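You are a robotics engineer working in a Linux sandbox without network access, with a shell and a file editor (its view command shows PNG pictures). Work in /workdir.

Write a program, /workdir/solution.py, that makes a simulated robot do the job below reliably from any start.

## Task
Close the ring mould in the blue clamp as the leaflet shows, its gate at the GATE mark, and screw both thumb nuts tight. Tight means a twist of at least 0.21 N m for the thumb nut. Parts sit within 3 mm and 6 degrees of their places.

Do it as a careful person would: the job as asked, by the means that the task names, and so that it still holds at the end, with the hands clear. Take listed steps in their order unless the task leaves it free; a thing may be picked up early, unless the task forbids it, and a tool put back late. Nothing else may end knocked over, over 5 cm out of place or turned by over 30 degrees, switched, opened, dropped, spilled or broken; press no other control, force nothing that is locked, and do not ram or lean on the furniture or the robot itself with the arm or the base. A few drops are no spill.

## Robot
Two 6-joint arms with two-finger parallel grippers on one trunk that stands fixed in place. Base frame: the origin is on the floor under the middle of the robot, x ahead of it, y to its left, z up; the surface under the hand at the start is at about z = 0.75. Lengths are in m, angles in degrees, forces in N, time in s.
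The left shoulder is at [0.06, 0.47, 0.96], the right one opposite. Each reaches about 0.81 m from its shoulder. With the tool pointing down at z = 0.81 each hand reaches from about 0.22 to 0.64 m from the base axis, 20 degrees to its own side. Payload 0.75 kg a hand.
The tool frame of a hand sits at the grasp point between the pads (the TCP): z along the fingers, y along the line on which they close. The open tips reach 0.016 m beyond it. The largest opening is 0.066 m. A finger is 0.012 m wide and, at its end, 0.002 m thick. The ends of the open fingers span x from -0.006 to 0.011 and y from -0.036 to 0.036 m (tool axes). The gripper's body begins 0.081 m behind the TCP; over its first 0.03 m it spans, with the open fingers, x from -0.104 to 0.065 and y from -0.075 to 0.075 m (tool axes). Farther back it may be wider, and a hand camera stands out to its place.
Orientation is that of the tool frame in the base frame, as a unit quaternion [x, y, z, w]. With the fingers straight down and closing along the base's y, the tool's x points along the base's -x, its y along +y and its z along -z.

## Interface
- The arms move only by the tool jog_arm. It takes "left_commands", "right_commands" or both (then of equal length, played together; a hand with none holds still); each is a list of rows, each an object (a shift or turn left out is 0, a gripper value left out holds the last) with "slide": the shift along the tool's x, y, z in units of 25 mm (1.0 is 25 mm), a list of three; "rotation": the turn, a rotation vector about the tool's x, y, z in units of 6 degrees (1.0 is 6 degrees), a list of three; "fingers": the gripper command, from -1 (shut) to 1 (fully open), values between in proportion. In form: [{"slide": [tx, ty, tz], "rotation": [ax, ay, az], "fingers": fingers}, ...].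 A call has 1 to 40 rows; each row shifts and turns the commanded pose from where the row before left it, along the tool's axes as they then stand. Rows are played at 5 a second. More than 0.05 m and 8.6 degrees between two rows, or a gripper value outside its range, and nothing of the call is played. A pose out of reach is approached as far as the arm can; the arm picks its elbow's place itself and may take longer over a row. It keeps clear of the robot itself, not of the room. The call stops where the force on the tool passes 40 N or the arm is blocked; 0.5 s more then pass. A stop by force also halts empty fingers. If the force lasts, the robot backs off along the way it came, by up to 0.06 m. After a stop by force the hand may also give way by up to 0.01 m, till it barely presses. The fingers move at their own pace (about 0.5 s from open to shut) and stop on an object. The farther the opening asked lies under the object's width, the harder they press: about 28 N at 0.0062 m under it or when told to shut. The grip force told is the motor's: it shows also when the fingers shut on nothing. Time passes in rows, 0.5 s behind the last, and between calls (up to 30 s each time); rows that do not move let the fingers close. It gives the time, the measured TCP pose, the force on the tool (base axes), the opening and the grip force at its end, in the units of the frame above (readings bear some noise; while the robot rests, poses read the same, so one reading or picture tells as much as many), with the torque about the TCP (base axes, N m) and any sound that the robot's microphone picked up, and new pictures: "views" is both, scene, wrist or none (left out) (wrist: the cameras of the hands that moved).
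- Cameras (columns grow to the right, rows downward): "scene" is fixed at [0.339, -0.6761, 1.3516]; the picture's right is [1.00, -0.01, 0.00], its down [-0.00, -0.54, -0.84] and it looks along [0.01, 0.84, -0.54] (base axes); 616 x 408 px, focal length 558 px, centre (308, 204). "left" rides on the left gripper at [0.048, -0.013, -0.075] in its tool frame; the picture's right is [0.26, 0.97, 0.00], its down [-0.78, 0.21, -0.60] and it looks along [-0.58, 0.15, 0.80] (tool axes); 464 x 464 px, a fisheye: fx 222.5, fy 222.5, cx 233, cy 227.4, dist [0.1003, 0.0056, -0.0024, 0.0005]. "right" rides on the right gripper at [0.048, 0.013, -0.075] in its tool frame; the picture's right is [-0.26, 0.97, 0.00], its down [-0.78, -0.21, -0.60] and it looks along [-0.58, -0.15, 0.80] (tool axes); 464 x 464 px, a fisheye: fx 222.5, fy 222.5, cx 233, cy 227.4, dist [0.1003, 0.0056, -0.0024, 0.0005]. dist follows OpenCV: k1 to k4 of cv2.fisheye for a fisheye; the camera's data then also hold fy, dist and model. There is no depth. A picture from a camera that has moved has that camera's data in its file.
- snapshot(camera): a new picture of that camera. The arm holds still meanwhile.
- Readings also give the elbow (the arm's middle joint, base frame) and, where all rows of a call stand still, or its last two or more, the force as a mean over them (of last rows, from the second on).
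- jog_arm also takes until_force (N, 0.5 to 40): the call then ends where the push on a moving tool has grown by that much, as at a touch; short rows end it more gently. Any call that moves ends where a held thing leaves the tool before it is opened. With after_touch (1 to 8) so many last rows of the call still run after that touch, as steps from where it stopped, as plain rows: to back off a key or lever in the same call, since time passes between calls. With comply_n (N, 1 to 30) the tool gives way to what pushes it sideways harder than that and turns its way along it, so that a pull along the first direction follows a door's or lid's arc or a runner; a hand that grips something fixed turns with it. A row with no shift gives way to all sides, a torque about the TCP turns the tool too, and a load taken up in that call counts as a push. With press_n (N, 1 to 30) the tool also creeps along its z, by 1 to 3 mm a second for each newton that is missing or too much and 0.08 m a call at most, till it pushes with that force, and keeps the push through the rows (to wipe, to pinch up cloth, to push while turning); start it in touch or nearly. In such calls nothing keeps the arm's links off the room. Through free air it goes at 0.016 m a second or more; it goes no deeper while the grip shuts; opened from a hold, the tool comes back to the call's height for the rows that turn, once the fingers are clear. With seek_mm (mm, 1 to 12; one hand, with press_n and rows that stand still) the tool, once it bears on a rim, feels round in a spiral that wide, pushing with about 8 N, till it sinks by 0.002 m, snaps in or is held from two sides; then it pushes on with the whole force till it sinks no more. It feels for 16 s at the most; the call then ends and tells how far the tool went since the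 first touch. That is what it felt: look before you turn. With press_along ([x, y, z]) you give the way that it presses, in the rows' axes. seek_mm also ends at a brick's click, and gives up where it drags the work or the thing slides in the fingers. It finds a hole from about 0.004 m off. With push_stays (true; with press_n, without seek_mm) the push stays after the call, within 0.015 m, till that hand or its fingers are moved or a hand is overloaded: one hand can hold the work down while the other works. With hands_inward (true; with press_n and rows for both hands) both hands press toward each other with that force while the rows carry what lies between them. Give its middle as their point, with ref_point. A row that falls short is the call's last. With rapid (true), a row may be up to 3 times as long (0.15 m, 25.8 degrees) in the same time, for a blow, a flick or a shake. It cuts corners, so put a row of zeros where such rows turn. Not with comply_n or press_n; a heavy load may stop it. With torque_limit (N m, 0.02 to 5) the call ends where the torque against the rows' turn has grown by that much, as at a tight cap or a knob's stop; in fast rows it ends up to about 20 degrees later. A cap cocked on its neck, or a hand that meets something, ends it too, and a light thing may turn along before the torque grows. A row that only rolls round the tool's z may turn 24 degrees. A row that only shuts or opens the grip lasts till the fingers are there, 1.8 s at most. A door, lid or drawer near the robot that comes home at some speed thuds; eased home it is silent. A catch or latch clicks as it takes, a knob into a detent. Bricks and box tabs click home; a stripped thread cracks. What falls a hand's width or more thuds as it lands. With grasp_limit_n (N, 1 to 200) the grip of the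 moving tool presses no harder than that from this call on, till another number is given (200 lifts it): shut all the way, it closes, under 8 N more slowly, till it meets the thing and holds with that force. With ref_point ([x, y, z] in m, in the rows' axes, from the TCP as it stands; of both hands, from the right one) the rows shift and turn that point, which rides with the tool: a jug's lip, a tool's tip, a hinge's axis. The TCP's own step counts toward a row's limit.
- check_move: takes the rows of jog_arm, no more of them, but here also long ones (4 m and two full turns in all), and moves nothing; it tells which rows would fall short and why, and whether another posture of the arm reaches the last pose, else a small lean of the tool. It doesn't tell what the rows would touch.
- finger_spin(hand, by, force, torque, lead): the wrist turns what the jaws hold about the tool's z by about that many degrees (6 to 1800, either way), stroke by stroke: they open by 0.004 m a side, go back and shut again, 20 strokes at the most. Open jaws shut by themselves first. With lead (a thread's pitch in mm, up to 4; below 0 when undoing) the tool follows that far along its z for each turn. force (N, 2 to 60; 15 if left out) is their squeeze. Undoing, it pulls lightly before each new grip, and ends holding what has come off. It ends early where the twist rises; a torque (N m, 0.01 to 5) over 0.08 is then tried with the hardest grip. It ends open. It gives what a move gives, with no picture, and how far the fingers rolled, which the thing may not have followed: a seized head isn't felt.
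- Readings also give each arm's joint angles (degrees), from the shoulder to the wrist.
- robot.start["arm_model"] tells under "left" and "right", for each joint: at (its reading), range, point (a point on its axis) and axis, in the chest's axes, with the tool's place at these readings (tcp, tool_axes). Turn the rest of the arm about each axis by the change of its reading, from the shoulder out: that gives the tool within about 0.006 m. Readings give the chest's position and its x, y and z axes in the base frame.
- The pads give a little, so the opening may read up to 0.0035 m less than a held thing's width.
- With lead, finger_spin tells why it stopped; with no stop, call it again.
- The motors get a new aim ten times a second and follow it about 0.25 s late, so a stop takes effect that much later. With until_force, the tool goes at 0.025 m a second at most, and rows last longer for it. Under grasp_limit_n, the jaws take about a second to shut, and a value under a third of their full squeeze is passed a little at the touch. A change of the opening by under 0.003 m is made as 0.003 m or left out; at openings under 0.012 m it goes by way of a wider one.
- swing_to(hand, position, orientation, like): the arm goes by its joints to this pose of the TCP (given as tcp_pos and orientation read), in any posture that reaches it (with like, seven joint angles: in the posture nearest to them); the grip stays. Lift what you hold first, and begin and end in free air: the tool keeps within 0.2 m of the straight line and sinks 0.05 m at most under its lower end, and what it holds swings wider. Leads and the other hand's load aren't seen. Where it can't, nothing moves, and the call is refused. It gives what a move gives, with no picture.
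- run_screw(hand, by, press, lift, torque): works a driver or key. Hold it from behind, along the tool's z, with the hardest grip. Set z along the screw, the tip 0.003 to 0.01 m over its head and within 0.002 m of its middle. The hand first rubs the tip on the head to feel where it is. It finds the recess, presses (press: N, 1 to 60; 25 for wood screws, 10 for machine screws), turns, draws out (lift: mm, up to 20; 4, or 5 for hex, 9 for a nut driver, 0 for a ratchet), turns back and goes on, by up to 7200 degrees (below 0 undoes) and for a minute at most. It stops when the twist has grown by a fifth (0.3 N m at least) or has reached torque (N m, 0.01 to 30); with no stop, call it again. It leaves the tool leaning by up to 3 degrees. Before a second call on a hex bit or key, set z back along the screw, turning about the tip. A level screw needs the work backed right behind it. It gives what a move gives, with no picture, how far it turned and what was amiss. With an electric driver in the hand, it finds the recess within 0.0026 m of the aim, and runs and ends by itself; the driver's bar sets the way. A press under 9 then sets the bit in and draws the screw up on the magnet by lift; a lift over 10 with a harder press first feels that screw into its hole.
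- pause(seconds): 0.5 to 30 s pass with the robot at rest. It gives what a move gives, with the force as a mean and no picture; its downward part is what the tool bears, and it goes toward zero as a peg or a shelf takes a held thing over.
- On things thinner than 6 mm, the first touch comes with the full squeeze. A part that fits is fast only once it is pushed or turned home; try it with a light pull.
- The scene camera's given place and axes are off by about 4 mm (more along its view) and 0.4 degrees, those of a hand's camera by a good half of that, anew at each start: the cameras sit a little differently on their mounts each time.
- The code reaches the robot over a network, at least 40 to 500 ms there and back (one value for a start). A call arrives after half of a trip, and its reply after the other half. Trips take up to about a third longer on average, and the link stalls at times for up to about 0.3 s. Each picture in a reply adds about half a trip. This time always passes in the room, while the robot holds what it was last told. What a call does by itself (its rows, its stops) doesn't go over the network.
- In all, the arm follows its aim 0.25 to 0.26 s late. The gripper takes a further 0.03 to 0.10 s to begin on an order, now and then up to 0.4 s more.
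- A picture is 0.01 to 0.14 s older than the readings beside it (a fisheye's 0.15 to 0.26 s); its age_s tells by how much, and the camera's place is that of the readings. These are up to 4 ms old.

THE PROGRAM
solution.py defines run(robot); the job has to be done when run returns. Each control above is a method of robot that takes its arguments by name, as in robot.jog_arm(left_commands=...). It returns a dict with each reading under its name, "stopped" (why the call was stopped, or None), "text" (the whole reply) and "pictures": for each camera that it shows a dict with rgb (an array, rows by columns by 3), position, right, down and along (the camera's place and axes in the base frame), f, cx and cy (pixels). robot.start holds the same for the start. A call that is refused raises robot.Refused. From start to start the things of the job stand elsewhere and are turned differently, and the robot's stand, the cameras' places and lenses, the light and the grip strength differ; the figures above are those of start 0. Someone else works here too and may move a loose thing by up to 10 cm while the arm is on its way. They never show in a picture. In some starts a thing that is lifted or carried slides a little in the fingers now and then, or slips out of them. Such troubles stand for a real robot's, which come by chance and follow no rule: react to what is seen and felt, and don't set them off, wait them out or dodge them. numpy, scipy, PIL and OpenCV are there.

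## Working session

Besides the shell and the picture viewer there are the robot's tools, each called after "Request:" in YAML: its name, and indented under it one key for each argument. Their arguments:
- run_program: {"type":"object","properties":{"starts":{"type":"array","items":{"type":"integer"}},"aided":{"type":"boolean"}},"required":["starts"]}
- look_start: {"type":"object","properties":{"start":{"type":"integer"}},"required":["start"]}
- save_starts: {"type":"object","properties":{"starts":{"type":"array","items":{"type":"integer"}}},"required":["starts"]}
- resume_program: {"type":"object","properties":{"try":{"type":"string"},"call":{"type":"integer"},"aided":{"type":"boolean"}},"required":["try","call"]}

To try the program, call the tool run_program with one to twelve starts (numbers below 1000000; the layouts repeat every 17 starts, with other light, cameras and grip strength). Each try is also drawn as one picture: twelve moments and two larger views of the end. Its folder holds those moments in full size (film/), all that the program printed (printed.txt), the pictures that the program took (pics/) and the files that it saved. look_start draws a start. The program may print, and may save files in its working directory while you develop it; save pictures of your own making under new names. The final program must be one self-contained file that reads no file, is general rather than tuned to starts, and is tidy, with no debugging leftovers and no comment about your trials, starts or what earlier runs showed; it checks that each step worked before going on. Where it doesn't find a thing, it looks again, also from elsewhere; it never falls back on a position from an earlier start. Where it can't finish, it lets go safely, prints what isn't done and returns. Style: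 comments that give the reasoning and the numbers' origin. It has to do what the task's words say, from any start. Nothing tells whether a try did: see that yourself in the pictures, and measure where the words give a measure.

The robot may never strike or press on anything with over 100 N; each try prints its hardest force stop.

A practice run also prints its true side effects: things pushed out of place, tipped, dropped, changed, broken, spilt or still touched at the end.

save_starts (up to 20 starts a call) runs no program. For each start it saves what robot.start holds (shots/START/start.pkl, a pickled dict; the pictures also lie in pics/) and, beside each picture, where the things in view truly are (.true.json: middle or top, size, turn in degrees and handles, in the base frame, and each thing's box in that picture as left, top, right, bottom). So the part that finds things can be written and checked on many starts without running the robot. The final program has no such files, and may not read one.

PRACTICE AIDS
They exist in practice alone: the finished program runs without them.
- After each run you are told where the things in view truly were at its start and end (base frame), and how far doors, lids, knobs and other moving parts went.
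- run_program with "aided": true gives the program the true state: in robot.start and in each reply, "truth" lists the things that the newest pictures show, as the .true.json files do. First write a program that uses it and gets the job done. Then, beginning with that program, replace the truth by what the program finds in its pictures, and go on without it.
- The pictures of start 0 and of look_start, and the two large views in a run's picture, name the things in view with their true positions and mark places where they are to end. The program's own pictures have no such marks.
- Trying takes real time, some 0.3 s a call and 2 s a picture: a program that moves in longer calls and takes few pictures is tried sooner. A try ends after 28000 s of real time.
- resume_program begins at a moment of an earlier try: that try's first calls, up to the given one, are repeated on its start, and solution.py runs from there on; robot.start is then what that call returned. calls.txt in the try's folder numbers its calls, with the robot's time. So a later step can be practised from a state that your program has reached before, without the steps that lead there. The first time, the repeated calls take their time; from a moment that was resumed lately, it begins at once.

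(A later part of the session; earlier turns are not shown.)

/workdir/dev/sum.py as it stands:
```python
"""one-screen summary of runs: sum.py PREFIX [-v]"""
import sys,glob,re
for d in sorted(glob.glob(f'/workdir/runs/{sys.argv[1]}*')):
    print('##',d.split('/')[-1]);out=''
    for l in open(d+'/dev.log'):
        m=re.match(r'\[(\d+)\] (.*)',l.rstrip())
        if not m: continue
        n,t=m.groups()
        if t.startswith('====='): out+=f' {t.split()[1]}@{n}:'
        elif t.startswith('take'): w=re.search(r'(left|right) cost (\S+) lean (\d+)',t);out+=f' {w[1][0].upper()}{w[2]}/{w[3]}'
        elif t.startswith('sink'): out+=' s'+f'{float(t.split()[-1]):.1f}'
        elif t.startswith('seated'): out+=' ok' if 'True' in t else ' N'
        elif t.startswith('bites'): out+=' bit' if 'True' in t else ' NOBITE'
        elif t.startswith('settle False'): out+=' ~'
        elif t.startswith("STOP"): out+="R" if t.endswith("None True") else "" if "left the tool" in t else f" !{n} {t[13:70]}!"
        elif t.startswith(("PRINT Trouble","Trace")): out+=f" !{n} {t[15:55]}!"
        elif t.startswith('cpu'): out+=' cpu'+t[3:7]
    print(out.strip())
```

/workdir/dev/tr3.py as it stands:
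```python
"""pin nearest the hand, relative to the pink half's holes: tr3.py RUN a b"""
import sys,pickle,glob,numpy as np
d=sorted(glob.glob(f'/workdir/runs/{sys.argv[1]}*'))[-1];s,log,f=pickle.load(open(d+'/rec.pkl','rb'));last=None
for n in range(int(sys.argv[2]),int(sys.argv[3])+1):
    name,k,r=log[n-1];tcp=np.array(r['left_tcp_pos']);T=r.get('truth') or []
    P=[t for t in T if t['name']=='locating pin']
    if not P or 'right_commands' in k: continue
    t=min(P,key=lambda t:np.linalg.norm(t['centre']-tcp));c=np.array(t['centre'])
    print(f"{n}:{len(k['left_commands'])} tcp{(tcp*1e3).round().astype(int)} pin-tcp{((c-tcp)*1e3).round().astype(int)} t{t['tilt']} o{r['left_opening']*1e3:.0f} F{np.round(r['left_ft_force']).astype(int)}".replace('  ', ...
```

Request:
run_program:
  starts: [67,68,69,70,71,72,73,74,75,76,78,80]
  aided: true

```text
start 67: the program ran to its end; ended at 1356 s after 829 calls; force stops 0; side effects: none; picture: runs/048_start67/film.png
truly, at the start (base frame, m): mould clamp middle [0.455, 0.105, 0.788], turned -58.0 degrees; pink mould half middle [0.284, 0.063, 0.758], turned 84.0 degrees; brass core middle [0.346, -0.136, 0.772], turned -80.0 degrees; yellow mould half middle [0.413, 0.263, 0.758], turned -149.0 degrees; pressure plate middle [0.516, -0.074, 0.766], turned -109.0 degrees; locating pin middle [0.329, -0.058, 0.766], turned -80.0 degrees; spacer middle [0.373, -0.061, 0.767], turned -80.0 degrees; locating pin middle [0.336, -0.097, 0.766], turned -80.0 degrees; spacer middle [0.383, -0.12, 0.767], turned -80.0 degrees; thumb nut middle [0.417, -0.053, 0.77], turned -80.0 degrees; thumb nut middle [0.427, -0.112, 0.77], turned -80.0 degrees; fittings board middle [0.381, -0.09, 0.756],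 turned -80.0 degrees; plate rest middle [0.516, -0.074, 0.756], turned -109.0 degrees; mould leaflet middle [0.734, 0.106, 0.883], turned -90.0 degrees; ring case middle [0.355, 0.485, 0.769], turned -94.0 degrees; ring case middle [0.44, 0.485, 0.769], turned -89.0 degrees
truly, at the end (base frame, m): mould clamp middle [0.434, 0.132, 0.788], turned -57.0 degrees; pink mould half middle [0.434, 0.132, 0.772], turned -57.0 degrees; yellow mould half middle [0.434, 0.132, 0.788], turned -57.0 degrees; pressure plate middle [0.435, 0.132, 0.8], turned 123.0 degrees; spacer middle [0.404, 0.178, 0.809], turned 88.0 degrees; spacer middle [0.465, 0.086, 0.809], turned -78.0 degrees; thumb nut middle [0.404, 0.178, 0.822], turned -87.0 degrees; thumb nut middle [0.464, 0.086, 0.822], turned -73.0 degrees; ring case middle [0.44, 0.485, 0.769], turned -89.0 degrees; pad middle [0.44, 0.525, 0.753], turned -90.0 degrees; ring case middle [0.525, 0.485, 0.769], turned -86.0 degrees; fittings board middle [0.38, -0.09, 0.756], turned -80.0 degrees; counterweight middle [0.525, -0.531, 0.767], turned -90.0 degrees; counterweight middle [0.525, -0.599, 0.767], turned -90.0 degrees; weight board middle [0.555, -0.565, 0.765], turned -90.0 degrees; plate rest middle [0.516, -0.074, 0.756], turned -110.0 degrees

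start 68: the program ran to its end; ended at 1688 s after 859 calls; force stops 0; side effects: none; picture: runs/048_start68/film.png
truly, at the start (base frame, m): mould clamp middle [0.437, 0.118, 0.788], turned -166.0 degrees; pink mould half middle [0.29, 0.145, 0.758], turned 114.0 degrees; brass core middle [0.318, -0.118, 0.772], turned -104.0 degrees; yellow mould half middle [0.457, 0.238, 0.758], turned 83.0 degrees; pressure plate middle [0.493, -0.088, 0.766], turned -87.0 degrees; locating pin middle [0.334, -0.039, 0.766], turned -104.0 degrees; spacer middle [0.372, -0.059, 0.767], turned -104.0 degrees; locating pin middle [0.324, -0.078, 0.766], turned -104.0 degrees; spacer middle [0.358, -0.117, 0.767], turned -104.0 degrees; thumb nut middle [0.416, -0.07, 0.77], turned -104.0 degrees; thumb nut middle [0.402, -0.128, 0.77], turned -104.0 degrees; fittings board middle [0.368, -0.089, 0.756], turned -104.0 degrees; plate rest middle [0.493, -0.088, 0.756], turned -87.0 degrees; ring case middle [0.355, 0.485, 0.769], turned -94.0 degrees; ring case middle [0.44, 0.485, 0.769], turned -89.0 degrees
truly, at the end (base frame, m): mould clamp middle [0.434, 0.123, 0.788], turned -166.0 degrees; pink mould half middle [0.435, 0.122, 0.772], turned -166.0 degrees; yellow mould half middle [0.435, 0.122, 0.788], turned -166.0 degrees; pressure plate middle [0.435, 0.123, 0.8], turned 14.0 degrees; spacer middle [0.381, 0.109, 0.809], turned 80.0 degrees; spacer middle [0.487, 0.137, 0.809], turned -7.0 degrees; thumb nut middle [0.487, 0.136, 0.822], turned -120.0 degrees; thumb nut middle [0.381, 0.109, 0.822], turned -89.0 degrees; ring case middle [0.355, 0.485, 0.769], turned -94.0 degrees; ring case middle [0.44, 0.485, 0.769], turned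 -89.0 degrees; ring case middle [0.355, 0.565, 0.769], turned -87.0 degrees; pad middle [0.44, 0.525, 0.753], turned -90.0 degrees; ring case middle [0.44, 0.565, 0.769], turned -85.0 degrees; ring case middle [0.525, 0.485, 0.769], turned -86.0 degrees; fittings board middle [0.368, -0.089, 0.756], turned -104.0 degrees; counterweight middle [0.525, -0.531, 0.767], turned -90.0 degrees

start 69: the program ran to its end; ended at 1571 s after 931 calls; force stops 0; side effects: none; picture: runs/048_start69/film.png
truly, at the start (base frame, m): mould clamp middle [0.422, 0.048, 0.788], turned 29.0 degrees; pink mould half middle [0.376, 0.201, 0.758], turned -106.0 degrees; brass core middle [0.298, -0.174, 0.772], turned -100.0 degrees; yellow mould half middle [0.29, 0.099, 0.758], turned -177.0 degrees; pressure plate middle [0.533, -0.133, 0.766], turned -96.0 degrees; locating pin middle [0.309, -0.094, 0.766], turned -100.0 degrees; spacer middle [0.348, -0.112, 0.767], turned -100.0 degrees; locating pin middle [0.302, -0.134, 0.766], turned -100.0 degrees; spacer middle [0.338, -0.171, 0.767], turned -100.0 degrees; thumb nut middle [0.393, -0.12, 0.77], turned -100.0 degrees; thumb nut middle [0.382, -0.179, 0.77], turned -100.0 degrees; fittings board middle [0.346, -0.142, 0.756], turned -100.0 degrees; plate rest middle [0.533, -0.133, 0.756], turned -96.0 degrees
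truly, at the end (base frame, m): mould clamp middle [0.409, 0.061, 0.788], turned 37.0 degrees; pink mould half middle [0.409, 0.061, 0.772], turned 37.0 degrees; yellow mould half middle [0.409, 0.061, 0.788], turned 37.0 degrees; pressure plate middle [0.409, 0.06, 0.8], turned 37.0 degrees; spacer middle [0.366, 0.028, 0.809], turned 137.0 degrees; spacer middle [0.453, 0.093, 0.809], turned -47.0 degrees; thumb nut middle [0.365, 0.028, 0.822], turned -99.0 degrees; thumb nut middle [0.453, 0.094, 0.822], turned -92.0 degrees; ring case middle [0.355, 0.435, 0.769], turned -94.0 degrees; ring case middle [0.44, 0.435, 0.769], turned -89.0 degrees; ring case middle [0.355, 0.515, 0.769], turned -87.0 degrees; pad middle [0.44, 0.475, 0.753], turned -90.0 degrees; fittings board middle [0.346, -0.141, 0.756], turned -101.0 degrees; ring case middle [0.44, 0.515, 0.769], turned -85.0 degrees; ring case middle [0.525, 0.435, 0.769], turned -86.0 degrees; ring case middle [0.525, 0.515, 0.769], turned -93.0 degrees

start 70: the program ran to its end; ended at 686 s after 338 calls; force stops 0; side effects: none; picture: runs/048_start70/film.png
truly, at the start (base frame, m): mould clamp middle [0.481, 0.195, 0.788], turned -145.0 degrees; pink mould half middle [0.478, 0.355, 0.758], turned 161.0 degrees; brass core middle [0.361, -0.084, 0.772], turned -96.0 degrees; yellow mould half middle [0.325, 0.068, 0.758], turned -100.0 degrees; pressure plate middle [0.538, -0.012, 0.766], turned -78.0 degrees; locating pin middle [0.366, -0.004, 0.766], turned -96.0 degrees; spacer middle [0.407, -0.019, 0.767], turned -96.0 degrees; locating pin middle [0.362, -0.044, 0.766], turned -96.0 degrees; spacer middle [0.401, -0.078, 0.767], turned -96.0 degrees; thumb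 nut middle [0.452, -0.023, 0.77], turned -96.0 degrees; thumb nut middle [0.445, -0.083, 0.77], turned -96.0 degrees; fittings board middle [0.407, -0.049, 0.756], turned -96.0 degrees; plate rest middle [0.538, -0.012, 0.756], turned -78.0 degrees; mould leaflet middle [0.715, 0.076, 0.883], turned -86.0 degrees
truly, at the end (base frame, m): mould clamp middle [0.481, 0.195, 0.788], turned -145.0 degrees; pink mould half middle [0.481, 0.195, 0.772], turned -145.0 degrees; brass core middle [0.361, -0.084, 0.772], turned -96.0 degrees; yellow mould half middle [0.325, 0.068, 0.758], turned -100.0 degrees; pressure plate middle [0.538, -0.012, 0.766], turned -78.0 degrees; locating pin middle [0.479, 0.223, 0.781], turned -77.0 degrees; spacer middle [0.408, -0.018, 0.767], turned -96.0 degrees; locating pin middle [0.261, -0.085, 0.754], turned 165.0 degrees; spacer middle [0.401, -0.078, 0.767], turned -97.0 degrees; thumb nut middle [0.452, -0.024, 0.77], turned -97.0 degrees; thumb nut middle [0.446, -0.083, 0.77], turned -97.0 degrees; fittings board middle [0.407, -0.049, 0.756], turned -97.0 degrees; plate rest middle [0.538, -0.012, 0.756], turned -78.0 degrees; counterweight middle [0.525, -0.481, 0.767], turned -90.0 degrees; counterweight middle [0.525, -0.549, 0.767], turned -90.0 degrees; weight board middle [0.555, -0.515, 0.765], turned -90.0 degrees
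ATTEMPTS} times")
<run_path>.Trouble: a step failed 8 times

start 71: the program ran to its end; ended at 1767 s after 1018 calls; force stops 0; side effects: none; picture: runs/048_start71/film.png
truly, at the start (base frame, m): mould clamp middle [0.482, 0.16, 0.788], turned -83.0 degrees; pink mould half middle [0.389, 0.327, 0.758], turned 48.0 degrees; brass core middle [0.317, -0.113, 0.772], turned -80.0 degrees; yellow mould half middle [0.34, 0.19, 0.758], turned -97.0 degrees; pressure plate middle [0.504, -0.061, 0.766], turned -121.0 degrees; locating pin middle [0.301, -0.035, 0.766], turned -80.0 degrees; spacer middle [0.344, -0.037, 0.767], turned -80.0 degrees; locating pin middle [0.308, -0.074, 0.766], turned -80.0 degrees; spacer middle [0.354, -0.096, 0.767], turned -80.0 degrees; thumb nut middle [0.388, -0.03, 0.77], turned -80.0 degrees; thumb nut middle [0.398, -0.089, 0.77], turned -80.0 degrees; fittings board middle [0.352, -0.066, 0.756], turned -80.0 degrees; plate rest middle [0.504, -0.061, 0.756], turned -121.0 degrees
truly, at the end (base frame, m): mould clamp middle [0.48, 0.161, 0.788], turned -82.0 degrees; pink mould half middle [0.48, 0.161, 0.772], turned -82.0 degrees; yellow mould half middle [0.48, 0.161, 0.788], turned -82.0 degrees; pressure plate middle [0.481, 0.161, 0.8], turned 97.0 degrees; spacer middle [0.488, 0.108, 0.809], turned 45.0 degrees; spacer middle [0.473, 0.216, 0.809], turned -179.0 degrees; thumb nut middle [0.473, 0.216, 0.822], turned -32.0 degrees; thumb nut middle [0.488, 0.108, 0.822], turned -130.0 degrees; plate rest middle [0.504, -0.061, 0.756], turned -121.0 degrees; mould leaflet middle [0.73, 0.097, 0.883], turned -83.0 degrees; fittings board middle [0.352, -0.066, 0.756], turned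 -80.0 degrees; counterweight middle [0.525, -0.481, 0.767], turned -90.0 degrees; counterweight middle [0.525, -0.549, 0.767], turned -90.0 degrees; weight board middle [0.555, -0.515, 0.765], turned -90.0 degrees; counterweight middle [0.595, -0.549, 0.767], turned -90.0 degrees; stop rod middle [0.655, -0.48, 0.81], turned -90.0 degrees
ATTEMPTS} times")
<run_path>.Trouble: a step failed 8 times

start 72: the program ran to its end; ended at 1613 s after 889 calls; force stops 0; side effects: none; picture: runs/048_start72/film.png
truly, at the start (base frame, m): mould clamp middle [0.463, 0.06, 0.788], turned -119.0 degrees; pink mould half middle [0.425, 0.217, 0.758], turned 178.0 degrees; brass core middle [0.243, -0.155, 0.772], turned -102.0 degrees; yellow mould half middle [0.307, 0.103, 0.758], turned -83.0 degrees; pressure plate middle [0.502, -0.137, 0.766], turned -67.0 degrees; locating pin middle [0.257, -0.076, 0.766], turned -102.0 degrees; spacer middle [0.296, -0.094, 0.767], turned -102.0 degrees; locating pin middle [0.248, -0.115, 0.766], turned -102.0 degrees; spacer middle [0.283, -0.153, 0.767], turned -102.0 degrees; thumb nut middle [0.34, -0.103, 0.77], turned -102.0 degrees; thumb nut middle [0.327, -0.162, 0.77], turned -102.0 degrees; fittings board middle [0.292, -0.124, 0.756], turned -102.0 degrees; plate rest middle [0.502, -0.137, 0.756], turned -67.0 degrees; mould leaflet middle [0.701, 0.14, 0.883], turned -91.0 degrees; counterweight middle [0.475, -0.581, 0.767], turned -90.0 degrees; ring case middle [0.39, 0.435, 0.769], turned -89.0 degrees
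truly, at the end (base frame, m): mould clamp middle [0.442, 0.083, 0.788], turned -135.0 degrees; pink mould half middle [0.442, 0.083, 0.772], turned -135.0 degrees; yellow mould half middle [0.443, 0.083, 0.788], turned -134.0 degrees; pressure plate middle [0.442, 0.084, 0.8], turned 45.0 degrees; spacer middle [0.481, 0.123, 0.809], turned 157.0 degrees; spacer middle [0.404, 0.045, 0.809], turned -87.0 degrees; thumb nut middle [0.403, 0.044, 0.822], turned -102.0 degrees; thumb nut middle [0.481, 0.122, 0.822], turned -106.0 degrees; fittings board middle [0.292, -0.123, 0.756], turned -103.0 degrees; counterweight middle [0.475, -0.581, 0.767], turned -90.0 degrees; plate rest middle [0.502, -0.137, 0.756], turned -67.0 degrees; weight board middle [0.505, -0.615, 0.765], turned -90.0 degrees; counterweight middle [0.475, -0.649, 0.767], turned -90.0 degrees; stop rod middle [0.605, -0.58, 0.81], turned -90.0 degrees; counterweight middle [0.545, -0.649, 0.767], turned -90.0 degrees

start 73: the program ran to its end; ended at 2497 s after 1117 calls; force stops 0; side effects: none; picture: runs/048_start73/film.png
truly, at the start (base frame, m): mould clamp middle [0.45, 0.108, 0.788], turned -33.0 degrees; pink mould half middle [0.292, 0.288, 0.758], turned 82.0 degrees; brass core middle [0.27, -0.206, 0.772], turned -85.0 degrees; yellow mould half middle [0.422, 0.289, 0.758], turned 145.0 degrees; pressure plate middle [0.451, -0.138, 0.766], turned -88.0 degrees; locating pin middle [0.261, -0.126, 0.766], turned -85.0 degrees; spacer middle [0.303, -0.133, 0.767], turned -85.0 degrees; locating pin middle [0.264, -0.166, 0.766], turned -85.0 degrees; spacer middle [0.308, -0.193, 0.767], turned -85.0 degrees; thumb nut middle [0.348, -0.13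, 0.77], turned -85.0 degrees; thumb nut middle [0.353, -0.189, 0.77], turned -85.0 degrees; plate rest middle [0.451, -0.138, 0.756], turned -88.0 degrees; fittings board middle [0.309, -0.163, 0.756], turned -85.0 degrees; counterweight middle [0.475, -0.581, 0.767], turned -90.0 degrees; weight board middle [0.505, -0.615, 0.765], turned -90.0 degrees
truly, at the end (base frame, m): mould clamp middle [0.447, 0.113, 0.788], turned -32.0 degrees; pink mould half middle [0.447, 0.113, 0.772], turned -32.0 degrees; yellow mould half middle [0.447, 0.113, 0.788], turned -32.0 degrees; pressure plate middle [0.446, 0.114, 0.8], turned -32.0 degrees; spacer middle [0.493, 0.084, 0.809], turned -45.0 degrees; spacer middle [0.4, 0.143, 0.809], turned -45.0 degrees; thumb nut middle [0.4, 0.143, 0.829], turned 171.0 degrees; thumb nut middle [0.493, 0.084, 0.829], turned -86.0 degrees; ring case middle [0.305, 0.435, 0.769], turned -94.0 degrees; ring case middle [0.39, 0.435, 0.769], turned -89.0 degrees; pad middle [0.39, 0.475, 0.753], turned -90.0 degrees; ring case middle [0.475, 0.435, 0.769], turned -86.0 degrees; fittings board middle [0.307, -0.161, 0.756], turned -86.0 degrees; plate rest middle [0.451, -0.138, 0.756], turned -88.0 degrees; ring case middle [0.475, 0.515, 0.769], turned -93.0 degrees; mould leaflet middle [0.703, 0.11, 0.883], turned -83.0 degrees
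ATTEMPTS} times")
<run_path>.Trouble: a step failed 8 times

start 74: the program ran to its end; ended at 1312 s after 825 calls; force stops 0; side effects: none; picture: runs/048_start74/film.png
truly, at the start (base frame, m): mould clamp middle [0.439, 0.217, 0.788], turned 132.0 degrees; pink mould half middle [0.339, 0.385, 0.758], turned 176.0 degrees; brass core middle [0.308, -0.032, 0.772], turned -108.0 degrees; yellow mould half middle [0.517, 0.371, 0.758], turned 55.0 degrees; pressure plate middle [0.524, -0.059, 0.766], turned -96.0 degrees; locating pin middle [0.33, 0.045, 0.766], turned -108.0 degrees; spacer middle [0.367, 0.022, 0.767], turned -108.0 degrees; locating pin middle [0.317, 0.007, 0.766], turned -108.0 degrees; spacer middle [0.348, -0.035, 0.767], turned -108.0 degrees; thumb nut middle [0.409, 0.008, 0.77], turned -108.0 degrees; thumb nut middle [0.39, -0.049, 0.77], turned -108.0 degrees; fittings board middle [0.36, -0.007, 0.756], turned -108.0 degrees; plate rest middle [0.524, -0.059, 0.756], turned -96.0 degrees
truly, at the end (base frame, m): mould clamp middle [0.436, 0.217, 0.788], turned 132.0 degrees; pink mould half middle [0.436, 0.217, 0.772], turned 132.0 degrees; yellow mould half middle [0.436, 0.216, 0.788], turned 132.0 degrees; pressure plate middle [0.436, 0.216, 0.8], turned -49.0 degrees; thumb nut middle [0.473, 0.175, 0.822], turned -34.0 degrees; thumb nut middle [0.4, 0.258, 0.822], turned -119.0 degrees; ring case middle [0.355, 0.535, 0.769], turned -94.0 degrees; ring case middle [0.44, 0.535, 0.769], turned -89.0 degrees; counterweight middle [0.525, -0.481, 0.767], turned -90.0 degrees; pad middle [0.44, 0.575, 0.753], turned -90.0 degrees; counterweight middle [0.525, -0.549, 0.767], turned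 -90.0 degrees; ring case middle [0.525, 0.535, 0.769], turned -86.0 degrees; ring case middle [0.44, 0.615, 0.769], turned -85.0 degrees; weight board middle [0.555, -0.515, 0.765], turned -90.0 degrees; counterweight middle [0.595, -0.549, 0.767], turned -90.0 degrees; ring case middle [0.525, 0.615, 0.769], turned -93.0 degrees

start 75: the program ran to its end; ended at 1307 s after 827 calls; force stops 0; side effects: none; picture: runs/048_start75/film.png
truly, at the start (base frame, m): mould clamp middle [0.436, 0.131, 0.788], turned -16.0 degrees; pink mould half middle [0.484, 0.364, 0.758], turned -40.0 degrees; brass core middle [0.37, -0.097, 0.772], turned -90.0 degrees; yellow mould half middle [0.579, 0.101, 0.758], turned 101.0 degrees; pressure plate middle [0.561, -0.047, 0.766], turned -61.0 degrees; locating pin middle [0.367, -0.017, 0.766], turned -90.0 degrees; spacer middle [0.409, -0.027, 0.767], turned -90.0 degrees; locating pin middle [0.367, -0.057, 0.766], turned -90.0 degrees; spacer middle [0.409, -0.087, 0.767], turned -90.0 degrees; thumb nut middle [0.454, -0.026, 0.77], turned -90.0 degrees; thumb nut middle [0.454, -0.086, 0.77], turned -90.0 degrees; fittings board middle [0.412, -0.057, 0.756], turned -90.0 degrees; plate rest middle [0.561, -0.047, 0.756], turned -61.0 degrees; ring case middle [0.405, 0.485, 0.769], turned -94.0 degrees
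truly, at the end (base frame, m): mould clamp middle [0.434, 0.135, 0.788], turned -18.0 degrees; pink mould half middle [0.434, 0.135, 0.772], turned -18.0 degrees; yellow mould half middle [0.434, 0.134, 0.788], turned -18.0 degrees; pressure plate middle [0.433, 0.134, 0.8], turned -18.0 degrees; spacer middle [0.486, 0.118, 0.809], turned -39.0 degrees; thumb nut middle [0.486, 0.117, 0.822], turned -82.0 degrees; thumb nut middle [0.382, 0.152, 0.822], turned -52.0 degrees; ring case middle [0.405, 0.485, 0.769], turned -94.0 degrees; ring case middle [0.49, 0.485, 0.769], turned -89.0 degrees; pad middle [0.49, 0.525, 0.753], turned -90.0 degrees; ring case middle [0.575, 0.485, 0.769], turned -86.0 degrees; fittings board middle [0.411, -0.056, 0.756], turned -90.0 degrees; counterweight middle [0.575, -0.531, 0.767], turned -90.0 degrees; ring case middle [0.575, 0.565, 0.769], turned -93.0 degrees; counterweight middle [0.575, -0.599, 0.767], turned -90.0 degrees; weight board middle [0.605, -0.565, 0.765], turned -90.0 degrees

start 76: the program ran to its end; ended at 1437 s after 919 calls; force stops 0; side effects: none; picture: runs/048_start76/film.png
truly, at the start (base frame, m): mould clamp middle [0.412, 0.041, 0.788], turned -90.0 degrees; pink mould half middle [0.31, 0.223, 0.758], turned -72.0 degrees; brass core middle [0.355, -0.2, 0.772], turned -58.0 degrees; yellow mould half middle [0.474, 0.208, 0.758], turned 23.0 degrees; pressure plate middle [0.529, -0.152, 0.766], turned -112.0 degrees; locating pin middle [0.31, -0.134, 0.766], turned -58.0 degrees; spacer middle [0.351, -0.12, 0.767], turned -58.0 degrees; locating pin middle [0.331, -0.168, 0.766], turned -58.0 degrees; spacer middle [0.383, -0.171, 0.767], turned -58.0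 degrees; thumb nut middle [0.389, -0.097, 0.77], turned -58.0 degrees; thumb nut middle [0.421, -0.148, 0.77], turned -58.0 degrees; fittings board middle [0.369, -0.144, 0.756], turned -58.0 degrees; plate rest middle [0.529, -0.152, 0.756], turned -112.0 degrees; mould leaflet middle [0.746, 0.106, 0.883], turned -85.0 degrees
truly, at the end (base frame, m): mould clamp middle [0.389, 0.069, 0.788], turned -106.0 degrees; pink mould half middle [0.389, 0.068, 0.772], turned -106.0 degrees; yellow mould half middle [0.389, 0.068, 0.788], turned -106.0 degrees; pressure plate middle [0.389, 0.069, 0.8], turned -106.0 degrees; spacer middle [0.374, 0.016, 0.809], turned -59.0 degrees; thumb nut middle [0.404, 0.122, 0.822], turned -46.0 degrees; thumb nut middle [0.374, 0.016, 0.822], turned -40.0 degrees; fittings board middle [0.369, -0.144, 0.756], turned -58.0 degrees; plate rest middle [0.529, -0.152, 0.756], turned -112.0 degrees; counterweight middle [0.525, -0.581, 0.767], turned -90.0 degrees; counterweight middle [0.525, -0.649, 0.767], turned -90.0 degrees; weight board middle [0.555, -0.615, 0.765], turned -90.0 degrees; stop rod middle [0.655, -0.58, 0.81], turned -90.0 degrees

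start 78: the program ran to its end; ended at 1691 s after 1004 calls; force stops 0; side effects: none; picture: runs/048_start78/film.png
truly, at the start (base frame, m): mould clamp middle [0.458, 0.099, 0.788], turned -108.0 degrees; pink mould half middle [0.456, 0.261, 0.758], turned -128.0 degrees; brass core middle [0.441, -0.161, 0.772], turned -102.0 degrees; yellow mould half middle [0.624, 0.118, 0.758], turned -98.0 degrees; pressure plate middle [0.627, -0.076, 0.766], turned -78.0 degrees; locating pin middle [0.454, -0.082, 0.766], turned -102.0 degrees; spacer middle [0.493, -0.1, 0.767], turned -102.0 degrees; locating pin middle [0.446, -0.121, 0.766], turned -102.0 degrees; spacer middle [0.481, -0.159, 0.767], turned -102.0 degrees; thumb nut middle [0.538, -0.109, 0.77], turned -102.0 degrees; thumb nut middle [0.526, -0.168, 0.77], turned -102.0 degrees; fittings board middle [0.49, -0.13, 0.756], turned -102.0 degrees; plate rest middle [0.627, -0.076, 0.756], turned -78.0 degrees
truly, at the end (base frame, m): mould clamp middle [0.452, 0.105, 0.788], turned -108.0 degrees; pink mould half middle [0.452, 0.104, 0.772], turned -108.0 degrees; yellow mould half middle [0.453, 0.104, 0.788], turned -108.0 degrees; pressure plate middle [0.453, 0.105, 0.8], turned 72.0 degrees; spacer middle [0.435, 0.053, 0.809], turned -30.0 degrees; spacer middle [0.468, 0.157, 0.809], turned -58.0 degrees; thumb nut middle [0.435, 0.052, 0.822], turned -135.0 degrees; thumb nut middle [0.469, 0.157, 0.822], turned -20.0 degrees; ring case middle [0.455, 0.485, 0.769], turned -94.0 degrees; ring case middle [0.455, 0.565, 0.769], turned -87.0 degrees; ring case middle [0.54, 0.485, 0.769], turned -89.0 degrees; fittings board middle [0.49, -0.13, 0.756],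 turned -102.0 degrees; pad middle [0.54, 0.525, 0.753], turned -90.0 degrees; ring case middle [0.54, 0.565, 0.769], turned -85.0 degrees; ring case middle [0.625, 0.485, 0.769], turned -86.0 degrees; counterweight middle [0.625, -0.531, 0.767], turned -90.0 degrees

start 80: the program ran to its end; ended at 1480 s after 926 calls; force stops 0; side effects: none; picture: runs/048_start80/film.png
truly, at the start (base frame, m): mould clamp middle [0.509, 0.056, 0.788], turned 42.0 degrees; pink mould half middle [0.523, 0.221, 0.758], turned -122.0 degrees; brass core middle [0.366, -0.183, 0.772], turned -93.0 degrees; yellow mould half middle [0.401, 0.251, 0.758], turned 87.0 degrees; pressure plate middle [0.544, -0.139, 0.766], turned -95.0 degrees; locating pin middle [0.368, -0.103, 0.766], turned -93.0 degrees; spacer middle [0.409, -0.116, 0.767], turned -93.0 degrees; locating pin middle [0.366, -0.143, 0.766], turned -93.0 degrees; spacer middle [0.406, -0.176, 0.767], turned -93.0 degrees; thumb nut middle [0.454, -0.118, 0.77], turned -93.0 degrees; thumb nut middle [0.451, -0.178, 0.77], turned -93.0 degrees; fittings board middle [0.41, -0.146, 0.756], turned -93.0 degrees; plate rest middle [0.544, -0.139, 0.756], turned -95.0 degrees; counterweight middle [0.525, -0.581, 0.767], turned -90.0 degrees; stop rod middle [0.655, -0.58, 0.81], turned -90.0 degrees; weight board middle [0.555, -0.615, 0.765], turned -90.0 degrees
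truly, at the end (base frame, m): mould clamp middle [0.42, 0.097, 0.788], turned 16.0 degrees; pink mould half middle [0.42, 0.097, 0.772], turned 16.0 degrees; yellow mould half middle [0.42, 0.097, 0.788], turned 16.0 degrees; pressure plate middle [0.42, 0.096, 0.8], turned 16.0 degrees; spacer middle [0.473, 0.112, 0.809], turned -59.0 degrees; spacer middle [0.367, 0.082, 0.809], turned -63.0 degrees; thumb nut middle [0.473, 0.112, 0.822], turned -79.0 degrees; thumb nut middle [0.367, 0.082, 0.822], turned -106.0 degrees; ring case middle [0.355, 0.435, 0.769], turned -94.0 degrees; ring case middle [0.44, 0.435, 0.769], turned -89.0 degrees; pad middle [0.44, 0.475, 0.753], turned -90.0 degrees; fittings board middle [0.41, -0.146, 0.756], turned -93.0 degrees; ring case middle [0.525, 0.435, 0.769], turned -86.0 degrees; ring case middle [0.525, 0.515, 0.769], turned -93.0 degrees; counterweight middle [0.525, -0.581, 0.767], turned -90.0 degrees; plate rest middle [0.544, -0.139, 0.756], turned -95.0 degrees
```

```bash
cd /workdir; python3 dev/sum.py 048
```

```text
## 048_start67
0@0: 1@59: 2@79: L1.7/20 s0.7 ok 3@112: L0.9/10 s-1.2 ok 4@149: L1.6/20 s-1.0 ok 5@192: L3.0/30 s-0.7 ok 6@229: L0.7/0 s10.3 s-0.6 ok 7@269: 8@269: R3.7/10 s-0.8 L2.3/10 s14.9 s0.5 ok 9@350: L2.0/10 s-4.6 ok 10@389: L3.3/30 s-2.1 ok 11@427: R0.2/0 s-0.0 L0.1/0 s0.4 bit ok 12@497: R0.2/0 s-0.2 L0.1/0 s0.7 bit ok 13@565: 14@667: 15@813: ok ok cpu 84.
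## 048_start68
0@0: 1@59: 2@59: L1.8/20 s0.1 ok 3@90: L0.9/10 s-0.5 ok 4@126: L1.2/10 s7.2 s-0.5 ok 5@174: L2.0/20 s8.4 s0.2 ok 6@221: L0.9/0 s0.0 ok 7@252: 8@252: R3.4/0 s-0.2 L2.2/10 s-0.0 ok 9@335: L3.1/20 s6.0 s6.2 s-3.0 ok 10@387: L2.2/10 s-2.6 ok 11@426: R0.2/0 s0.1 L0.1/0 !470 the thumb nut isn't where it was seen! N L0.1/0 s1.2 bit ok 12@515: R0.2/0 s0.2 L0.1/0 s1.3 bit ok 13@581: 14@687: 15@843: ok ok cpu 83.
## 048_start69
0@0: 1@60: 2@85: L2.4/20 s0.7 ok 3@120: L1.6/20 s6.5 s-1.7 ok 4@171: L1.9/20 s-0.6 ok 5@211: L3.2/30 s-0.0 ok 6@247: L0.9/0 s11.0 s10.2 s0.9 ok 7@308: 8@308: R3.3/10 s-0.3 L2.1/10 !350 the pressure plate isn't where it was se! N L1.9/10 s-0.0 ok 9@405: L2.9/20 s-2.2 ok 10@446: R2.7/0 s0.2 L1.3/0 ~ s-2.8 ok 11@531: R0.2/0 s0.8 L0.1/0 s1.4 bit ok 12@598: R0.3/0 s0.5 L0.1/0 s1.8 bit ok 13@664: 14@768: 15@915: ok ok cpu 117
## 048_start70
0@0: 1@59: 2@59: L1.9/20 s0.4 ok 3@89: L0.7/0 s-1.3 ok 4@126: L1.0/10 s1.3 !156 the locating pin has slid in the fingers! s4.1 !175 the locating pin doesn't get down to the! s3.9 !194 the locating pin doesn't get down to the! s5.5 !212 the locating pin doesn't get down to the! s4.5 !231 the locating pin doesn't get down to the! s4.8 !249 the locating pin doesn't get down to the! s2.7 N L0.8/10 !303 the fingers aren't closed on the locatin! N L0.8/10 !338 the fingers aren't closed on the locatin! !338  recent call last):! cpu 51.
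## 048_start71
0@0: 1@59: 2@59: L2.6/10 s-0.0 ok 3@92: L1.0/0 s-1.3 ok 4@136: L1.3/10 s7.9 s-1.0 ok 5@183: L2.0/20 s-0.2 ok 6@221: L0.6/0 s0.4 ok 7@257: 8@257: R3.6/10 s0.7 L2.1/10 s0.5 ok 9@338: L4.6/20 s-3.1 ok 10@382: L3.5/10 s-2.5 ok 11@427: L2.2/0 s0.6 bit ok 12@471: R0.6/0 s1.6 L0.2/0 !516 the thumb nut has left the fingers! N L0.2/0 s-9.9 NOBITE s-2.1 NOBITE s-2.0 NOBITE s-5.6 NOBITE s-3.7 NOBITE s-2.6 NOBITE s0.3 NOBITE s1.4 NOBITE s-5.0 NOBITE s0.2 NOBITE s-2.6 NOBITE s-3.3 NOBITE !724 the thumb nut doesn't go in! s5.3 N L0.2/0 s-8.1 NOBITE s-2.2 NOBITE s-5.6 NOBITE s-4.4 bit ok 13@831: !885 the fingers aren't closed on the thumb n! !902 the fingers aren't closed on the thumb n! !920 the fingers aren't closed on the thumb n! !942 the fingers aren't closed on the thumb n! !963 the fingers aren't closed on the thumb n! !981 the fingers aren't closed on the thumb n! !1000 the fingers aren't closed on the thumb n! !1018 the fingers aren't closed on the thumb n! !1018  recent call last):! cpu 107
## 048_start72
0@0: 1@67: 2@89: L2.1/20 s0.0 ok 3@118: L1.7/20 s-1.1 ok 4@157: L1.0/10 s-1.7 ok 5@194: L2.8/20 s1.2 ok 6@228: L0.7/0 s10.7 s0.4 ok 7@268: 8@268: R3.1/0 s0.7 L2.0/10 !317 the pressure plate has left the fingers! N L1.7/10 s0.2 ok 9@378: L2.4/10 s-1.7 ok 10@422: L3.6/20 s22.8 s6.7 s6.6 s6.6 s-2.7 ok 11@486: R0.3/0 s1.2 L0.1/0 s0.6 bit ok 12@555: R0.3/0 s1.3 L0.1/0 s1.5 bit ok 13@623: 14@713: 15@873: ok ok cpu 100
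## 048_start73
0@0: 1@62: 2@84: L1.6/20 !88 the pink half isn't where it was seen! N L1.6/20 s0.2 ok 3@138: L1.6/20 s-1.4 ok 4@185: L3.0/30 s-0.7 ok 5@221: R1.0/0 s-0.1 L1.0/0 s-0.9 ok 6@287: L0.8/0 s-0.6 ok 7@328: 8@328: R3.2/0 s-0.3 L2.2/10 s-1.6 ok 9@408: R2.3/0 s-0.6 L1.2/0 s-3.2 ok 10@479: L2.4/20 s-2.1 ok 11@522: R0.2/0 s0.3 L0.1/0 s0.9 bit ok 12@594: R0.2/0 s0.5 L0.1/0 s0.8 NOBITE ~ s0.1 NOBITE !684 the thumb nut has left the fingers! ok !750 not found: thumb nut! ok !810 not found: thumb nut! ok !867 not found: thumb nut! ok !927 not found: thumb nut! ok !987 not found: thumb nut! ok !1052 not found: thumb nut! ok !1117 not found: thumb nut! !1117  recent call last):! cpu 804
## 048_start74
0@0: 1@63: 2@63: L1.7/20 !69 the pink half isn't where it was seen! N L2.0/20 s0.4 ok 3@116: L0.8/0 s-0.6 ok 4@152: L0.8/0 s-1.8 ok 5@195: L1.0/0 s-0.0 ok 6@225: L0.8/0 s-0.3 ok 7@262: 8@262: R4.8/20 s-2.0 L2.1/10 s30.5 s14.0 s-0.7 ok 9@350: L2.4/10 s5.6 s-3.0 ok 10@387: L2.5/10 s-2.2 ok 11@429: L0.5/0 s1.5 NOBITE s0.9 bit ok 12@477: R0.4/0 s-0.5 L0.1/0 s5.1 s4.9 s1.1 bit ok 13@559: 14@651: 15@809: ok ok cpu 88.
## 048_start75
0@0: 1@65: 2@65: L1.7/20 !68 the pink half isn't where it was seen! N L1.7/20 s0.9 ok 3@116: L0.9/10 s-0.9 ok 4@157: L1.1/10 s-0.7 ok 5@194: L1.9/20 s-0.3 ok 6@234: L2.5/20 s-0.3 ok 7@276: 8@276: L5.9/40 s0.4 ok 9@327: L1.7/10 s6.1 s-2.5 ok 10@364: L2.8/20 s-2.3 ok 11@407: R0.2/0 s-0.5 L0.1/0 s5.0 s2.7 bit ok 12@482: R0.5/10 s-0.8 L0.1/0 s1.0 bit ok 13@552: 14@652: 15@811: ok ok cpu 93.
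## 048_start76
0@0: 1@62: 2@82: L2.1/20 s0.2 ok 3@112: L3.1/30 s-0.8 ok 4@156: L1.8/20 s0.2 ok 5@197: R1.0/0 s-0.0 L1.0/0 s0.6 ok 6@258: L0.9/0 s9.7 s-0.4 ok 7@305: 8@305: R3.2/0 s-0.4 L2.2/10 s-0.2 ok 9@386: R2.3/0 s0.1 L1.1/0 s-2.7 ok 10@463: L2.8/20 s-2.6 ok 11@506: R0.2/0 s0.3 L0.1/0 s1.7 bit ok 12@570: R0.2/0 s0.3 L0.1/0 s0.3 bit ok 13@640: 14@747: 15@903: ok ok cpu 127
## 048_start78
0@0: 1@64: 2@64: L2.0/20 s0.4 ok 3@94: L2.7/30 s-1.6 ok 4@136: R0.8/1 s-0.1 L0.6/0 s-2.1 ok 5@208: R1.2/0 s-0.0 L1.1/0 s0.9 ok 6@271: L2.3/30 s-0.6 ok 7@303: 8@303: R17.0/40 s-1.0 L3.1/10 s0.4 ok 9@389: R2.8/1 !398 the spacer isn't where it was seen! N R2.6/0 s-0.4 L1.3/0 s-3.3 ok 10@499: R3.1/9 s-0.3 L1.4/10 s-2.1 ok 11@572: R0.5/10 s0.4 L0.1/0 s1.0 bit ok 12@653: R1.0/9 s0.6 L0.4/0 s1.3 bit ok 13@717: 14@839: 15@988: ok ok cpu 150
## 048_start80
0@0: 1@58: 2@102: L2.7/10 s0.3 ok 3@135: L3.0/30 s-0.6 ok 4@176: L1.9/20 s-1.0 ok 5@217: R1.0/0 s-1.7 L1.0/0 s-0.1 ok 6@286: L0.7/0 s-0.2 ok 7@318: 8@318: R3.3/10 s-1.5 L2.1/10 s-0.7 ok 9@397: R2.6/0 s-1.7 L1.2/0 s-2.6 ok 10@474: L3.6/30 s-2.6 ok 11@517: R0.2/0 s-1.0 L0.1/0 s1.2 bit ok 12@582: R0.2/0 s-0.9 L0.1/0 s1.2 bit ok 13@652: 14@762: 15@910: ok ok cpu 118
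```

```bash
cd /workdir; cat dev/tr.py; sed -n '/===== 4 /,/\[175\] PRINT/p' runs/048_start70/dev.log | cut -c1-130 | grep -v "fit clamp\|fit pink\|fit fitt" | head -48; python3 dev/tr3.py 048_start70 132 175
```

```text
"""truth and readings by call: tr.py RUN FIRST LAST NAME [side]"""
import sys,pickle,glob,numpy as np
d=sorted(glob.glob(f'/workdir/runs/{sys.argv[1]}*'))[-1];s,log,f=pickle.load(open(d+'/rec.pkl','rb'));base=pickle.load(open(d+'/looks.pkl','rb'))[0]
for n in range(int(sys.argv[2]),int(sys.argv[3])+1):
    name,k,r=log[n-1-base];side='right' if 'right_commands' in k else 'left'
    print(n,f"{r['t']:.0f}",side[0],len(k.get(side+'_commands',[])),(np.array(r[side+'_tcp_pos'])*1e3).round().astype(int),round(r[side+'_opening']*1e3,1),np.round(r[side+'_ft_force']).astype(int),*[f"{(np.array(t['centre'])*1e3).round().astype(int)}y{t['yaw']:.0f}t{t['tilt']}" for t in r.get('truth') or [] if sys.argv[4] in t['name']],r.get('sound') or '')
[126] ===== 4 putting in a locating pin t=279
[126] take locating pin left cost 1.0 lean 10 [-58.73  65.87  44.18  -1.83  60.12   2.87]
[127] line l err [ 0.38  0.2  -0.85  0.22  0.06 -0.15] F None bias [ 0.02 -0.2   0.1   0.91 -0.55 -0.55]
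[129] line l err [-0.77 -0.68 -1.13 -0.06  0.24  0.2 ] F None bias [-0.02 -0.86  1.29 -0.14 -1.23  0.24]
[130] fingers 20.0 -> 19.5
[131]   fit search locating pin 0.88
[131]   fit locating pin share 1.00 match 1.00 score 0.80 [ 1.85  0.62  0.   -0.    0.    0.  ]
[132] line l err [ 0.06 -0.45 -1.34  0.07  0.   -0.  ] F None bias [-0.03 -0.74  1.26 -0.12 -1.2   0.22]
[132] settle True [ 0.06 -0.43 -1.34]
[133]   fit search locating pin 0.87
[133]   fit locating pin share 1.00 match 0.86 score 0.75 [ 1.98  0.16  0.   -0.   -0.    0.  ]
[134] line l err [ 0.97 -2.28  0.56  0.3   0.22  0.13] F None bias [-0.11 -0.34  0.38 -0.13 -0.56  0.14]
[135] line l err [ 0.01  0.19 -0.94  0.17  0.2   0.08] F None bias [-0.03 -0.23  0.24 -0.17 -0.41  0.13]
[135] settle True [-0.05  0.24 -0.94]
[136] line l err [ 1.04 -1.4   2.09 -0.34 -0.41  0.06] F None bias [-0.03 -0.29  0.22 -0.08 -0.52  0.07]
[137] line l err [-0.56  1.17  0.56  0.38  0.3   0.1 ] F None bias [ 0.03 -0.29  0.2  -0.11 -0.27  0.05]
[138] line l err [ 0.35 -0.75  0.37 -0.25 -0.11  0.1 ] F None bias [ 0.03 -0.25  0.31 -0.11 -0.38  0.01]
[139] line l err [-0.41  0.37  0.05  0.12  0.23 -0.06] F None bias [ 0.09 -0.14  0.31 -0.18 -0.27  0.07]
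[139] settle True [-0.47  0.41  0.05]
[141] fingers 0.0 -> 6.9
[142] line l err [ 1.55 -2.42  5.81 -0.73 -0.49 -0.13] F None bias [ 0.09 -0.35  0.23 -0.15 -0.38  0.08]
[143] line l err [ 0.64 -0.29  4.3  -0.22 -0.22 -0.  ] F None bias [ 0.09 -0.56  0.09 -0.09 -0.24  0.08]
[145] line l err [-0.66  0.21 -0.61  0.08 -0.11 -0.18] F None bias [-0.01  0.03 -0.18  0.61 -0.24 -0.55]
[147] line l err [-0.61  1.02  0.4   0.34  0.1   0.05] F None bias [-0.06  0.   -0.17  0.73 -0.09 -0.64]
[147] settle True [-0.66  1.2   0.4 ]
[149] line l err [ 1.7  -0.63  1.   -0.11 -0.4  -0.1 ] F None bias [-0.05 -0.01 -0.22  0.81 -0.18 -0.65]
[150] line l err [ 0.66 -0.58  0.69 -0.14 -0.26  0.01] F None bias [-0.1  -0.01 -0.15  0.83 -0.26 -0.69]
[151] line l err [ 0.39 -0.67  0.49 -0.14 -0.2  -0.22] F None bias [-0.15 -0.01 -0.04  0.83 -0.34 -0.62]
[151] settle True [ 0.5  -0.74  0.49]
[152] line l err [ 0.18 -0.07  1.1   0.13  0.28 -0.07] F [0. 0. 0.] bias [-0.15 -0.01 -0.04  0.83 -0.34 -0.62]
[153] line l err [ 0.05  0.13  1.51  0.01 -0.01  0.05] F [0. 0. 0.] bias [-0.15 -0.01 -0.04  0.83 -0.34 -0.62]
[154] line l err [-0.15  0.05 -2.01 -0.09  0.12  0.27] F [0. 0. 0.] bias [-0.15 -0.01 -0.04  0.83 -0.34 -0.62]
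[155] line l err [-0.87  0.26 -2.71  0.02  0.3  -0.06] F [0. 0. 0.] bias [-0.15 -0.01 -0.04  0.83 -0.34 -0.62]
[156] line l err [-1.08  0.35 -2.7   0.09  0.38 -0.05] F [-0. -0. -2.] bias [-0.15 -0.01 -0.04  0.83 -0.34 -0.62]
[156] sink left 1.33
[156] PRINT Trouble: the locating pin has slid in the fingers
[158] line l err [ 0.19 -1.45  0.54 -0.09  0.21 -0.63] F None bias [-0.15  0.1  -0.31  0.53 -0.14 -0.  ]
[160] fingers 35.8 -> 35.7
[168] line l err [-0.49  0.39 -0.05 -0.13  0.18  0.12] F None bias [-0.    0.24 -0.47 -0.26 -0.05  0.48]
[170] line l err [-0.37  1.14  0.68 -0.1   0.03  0.28] F None bias [ 0.05  0.12 -0.29 -0.26 -0.14  0.37]
[170] settle True [-0.39  1.08  0.68]
[171] line l err [ 0.16  0.27  1.02 -0.25 -0.15  0.3 ] F [0. 0. 0.] bias [ 0.05  0.12 -0.29 -0.26 -0.14  0.37]
[172] line l err [-0.37  0.71 -0.82  0.02  0.12  0.3 ] F [0. 0. 0.] bias [ 0.05  0.12 -0.29 -0.26 -0.14  0.37]
[173] line l err [ 0.13 -0.19  1.01 -0.19 -0.04  0.21] F [0. 0. 0.] bias [ 0.05  0.12 -0.29 -0.26 -0.14  0.37]
[174] line l err [-0.64  0.72 -3.21  0.13  0.03  0.22] F [0. 0. 0.] bias [ 0.05  0.12 -0.29 -0.26 -0.14  0.37]
[175] line l err [-0.87  0.86 -2.81  0.15  0.23  0.2 ] F [-0. -0. -2.] bias [ 0.05  0.12 -0.29 -0.26 -0.14  0.37]
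[175] sink left 4.10
[175] PRINT Trouble: the locating pin doesn't get down to the table
132:3 tcp[364 -43 814] pin-tcp[-1 -2 -48] t0 o20 F[0 1 2]
133:1 tcp[364 -44 814] pin-tcp[-1 -1 -48] t0 o20 F[2 -3 0]
134:4 tcp[363 -40 789] pin-tcp[0 -5 -23] t0 o20 F[1 0 2]
135:2 tcp[364 -43 791] pin-tcp[-1 -2 -25] t0 o20 F[-1 2 2]
136:2 tcp[363 -41 785] pin-tcp[0 -4 -19] t0 o20 F[-2 4 1]
137:2 tcp[365 -44 786] pin-tcp[-2 -2 -20] t0 o20 F[4 -6 -2]
138:2 tcp[364 -42 786] pin-tcp[-1 -3 -20] t0 o20 F[-1 2 0]
139:2 tcp[365 -43 787] pin-tcp[-2 -2 -21] t0 o20 F[0 -1 -1]
140:1 tcp[365 -43 787] pin-tcp[-2 -2 -21] t0 o20 F[1 0 -1]
141:2 tcp[365 -42 787] pin-tcp[-2 -2 -21] t1 o7 F[0 2 0]
142:7 tcp[363 -40 806] pin-tcp[-2 -2 -22] t1 o7 F[0 0 -3]
143:9 tcp[362 -40 873] pin-tcp[-1 -1 -22] t1 o7 F[0 0 -4]
144:12 tcp[455 208 881] pin-tcp[-1 -3 -23] t1 o7 F[4 -3 -1]
145:7 tcp[457 209 831] pin-tcp[0 -3 -22] t0 o7 F[1 0 2]
146:1 tcp[457 209 831] pin-tcp[0 -3 -23] t0 o7 F[1 0 2]
147:2 tcp[457 209 820] pin-tcp[0 -3 -22] t1 o7 F[1 -1 1]
148:1 tcp[457 209 820] pin-tcp[0 -3 -23] t0 o7 F[1 -2 2]
149:2 tcp[455 210 812] pin-tcp[-1 -2 -22] t0 o7 F[-2 1 2]
150:2 tcp[456 210 813] pin-tcp[-1 -2 -23] t0 o7 F[0 0 -2]
151:2 tcp[456 210 813] pin-tcp[0 -2 -23] t0 o7 F[0 0 -2]
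152:2 tcp[457 210 809] pin-tcp[-1 -3 -23] t1 o7 F[2 -1 1]
153:2 tcp[457 210 804] pin-tcp[-1 -3 -22] t1 o7 F[1 0 2]
154:2 tcp[457 210 803] pin-tcp[-1 -3 -22] t1 o7 F[-2 1 5]
155:2 tcp[458 210 803] pin-tcp[-2 -3 -22] t2 o7 F[-2 0 6]
156:2 tcp[458 210 803] pin-tcp[-1 -3 -22] t2 o7 F[1 0 12]
157:1 tcp[458 209 803] pin-tcp[-1 -2 -22] t3 o7 F[1 0 2]
158:10 tcp[457 210 879] pin-tcp[0 -2 -23] t2 o7 F[0 -1 -3]
161:11 tcp[298 351 953] pin-tcp[-3  0 -22] t13 o7 F[3 -3 0]
167:16 tcp[277 11 810] pin-tcp[-2 -1 -22] t4 o7 F[-2 4 1]
168:2 tcp[278  7 812] pin-tcp[-3 -2 -23] t3 o7 F[0 -1 -2]
169:1 tcp[278  7 812] pin-tcp[-2 -2 -22] t3 o7 F[0 -1 -2]
170:3 tcp[278  6 794] pin-tcp[-3 -2 -23] t4 o7 F[0 -1 1]
171:2 tcp[277  7 790] pin-tcp[-2 -2 -24] t4 o7 F[1 0 2]
172:2 tcp[278  7 788] pin-tcp[-3 -2 -24] t4 o7 F[1 -1 0]
173:2 tcp[277  8 784] pin-tcp[-2 -2 -24] t4 o7 F[0 0 1]
174:2 tcp[278  7 784] pin-tcp[-3 -2 -24] t7 o7 F[-1 2 5]
175:2 tcp[278  6 784] pin-tcp[-3 -1 -24] t7 o7 F[-1 2 13]
```

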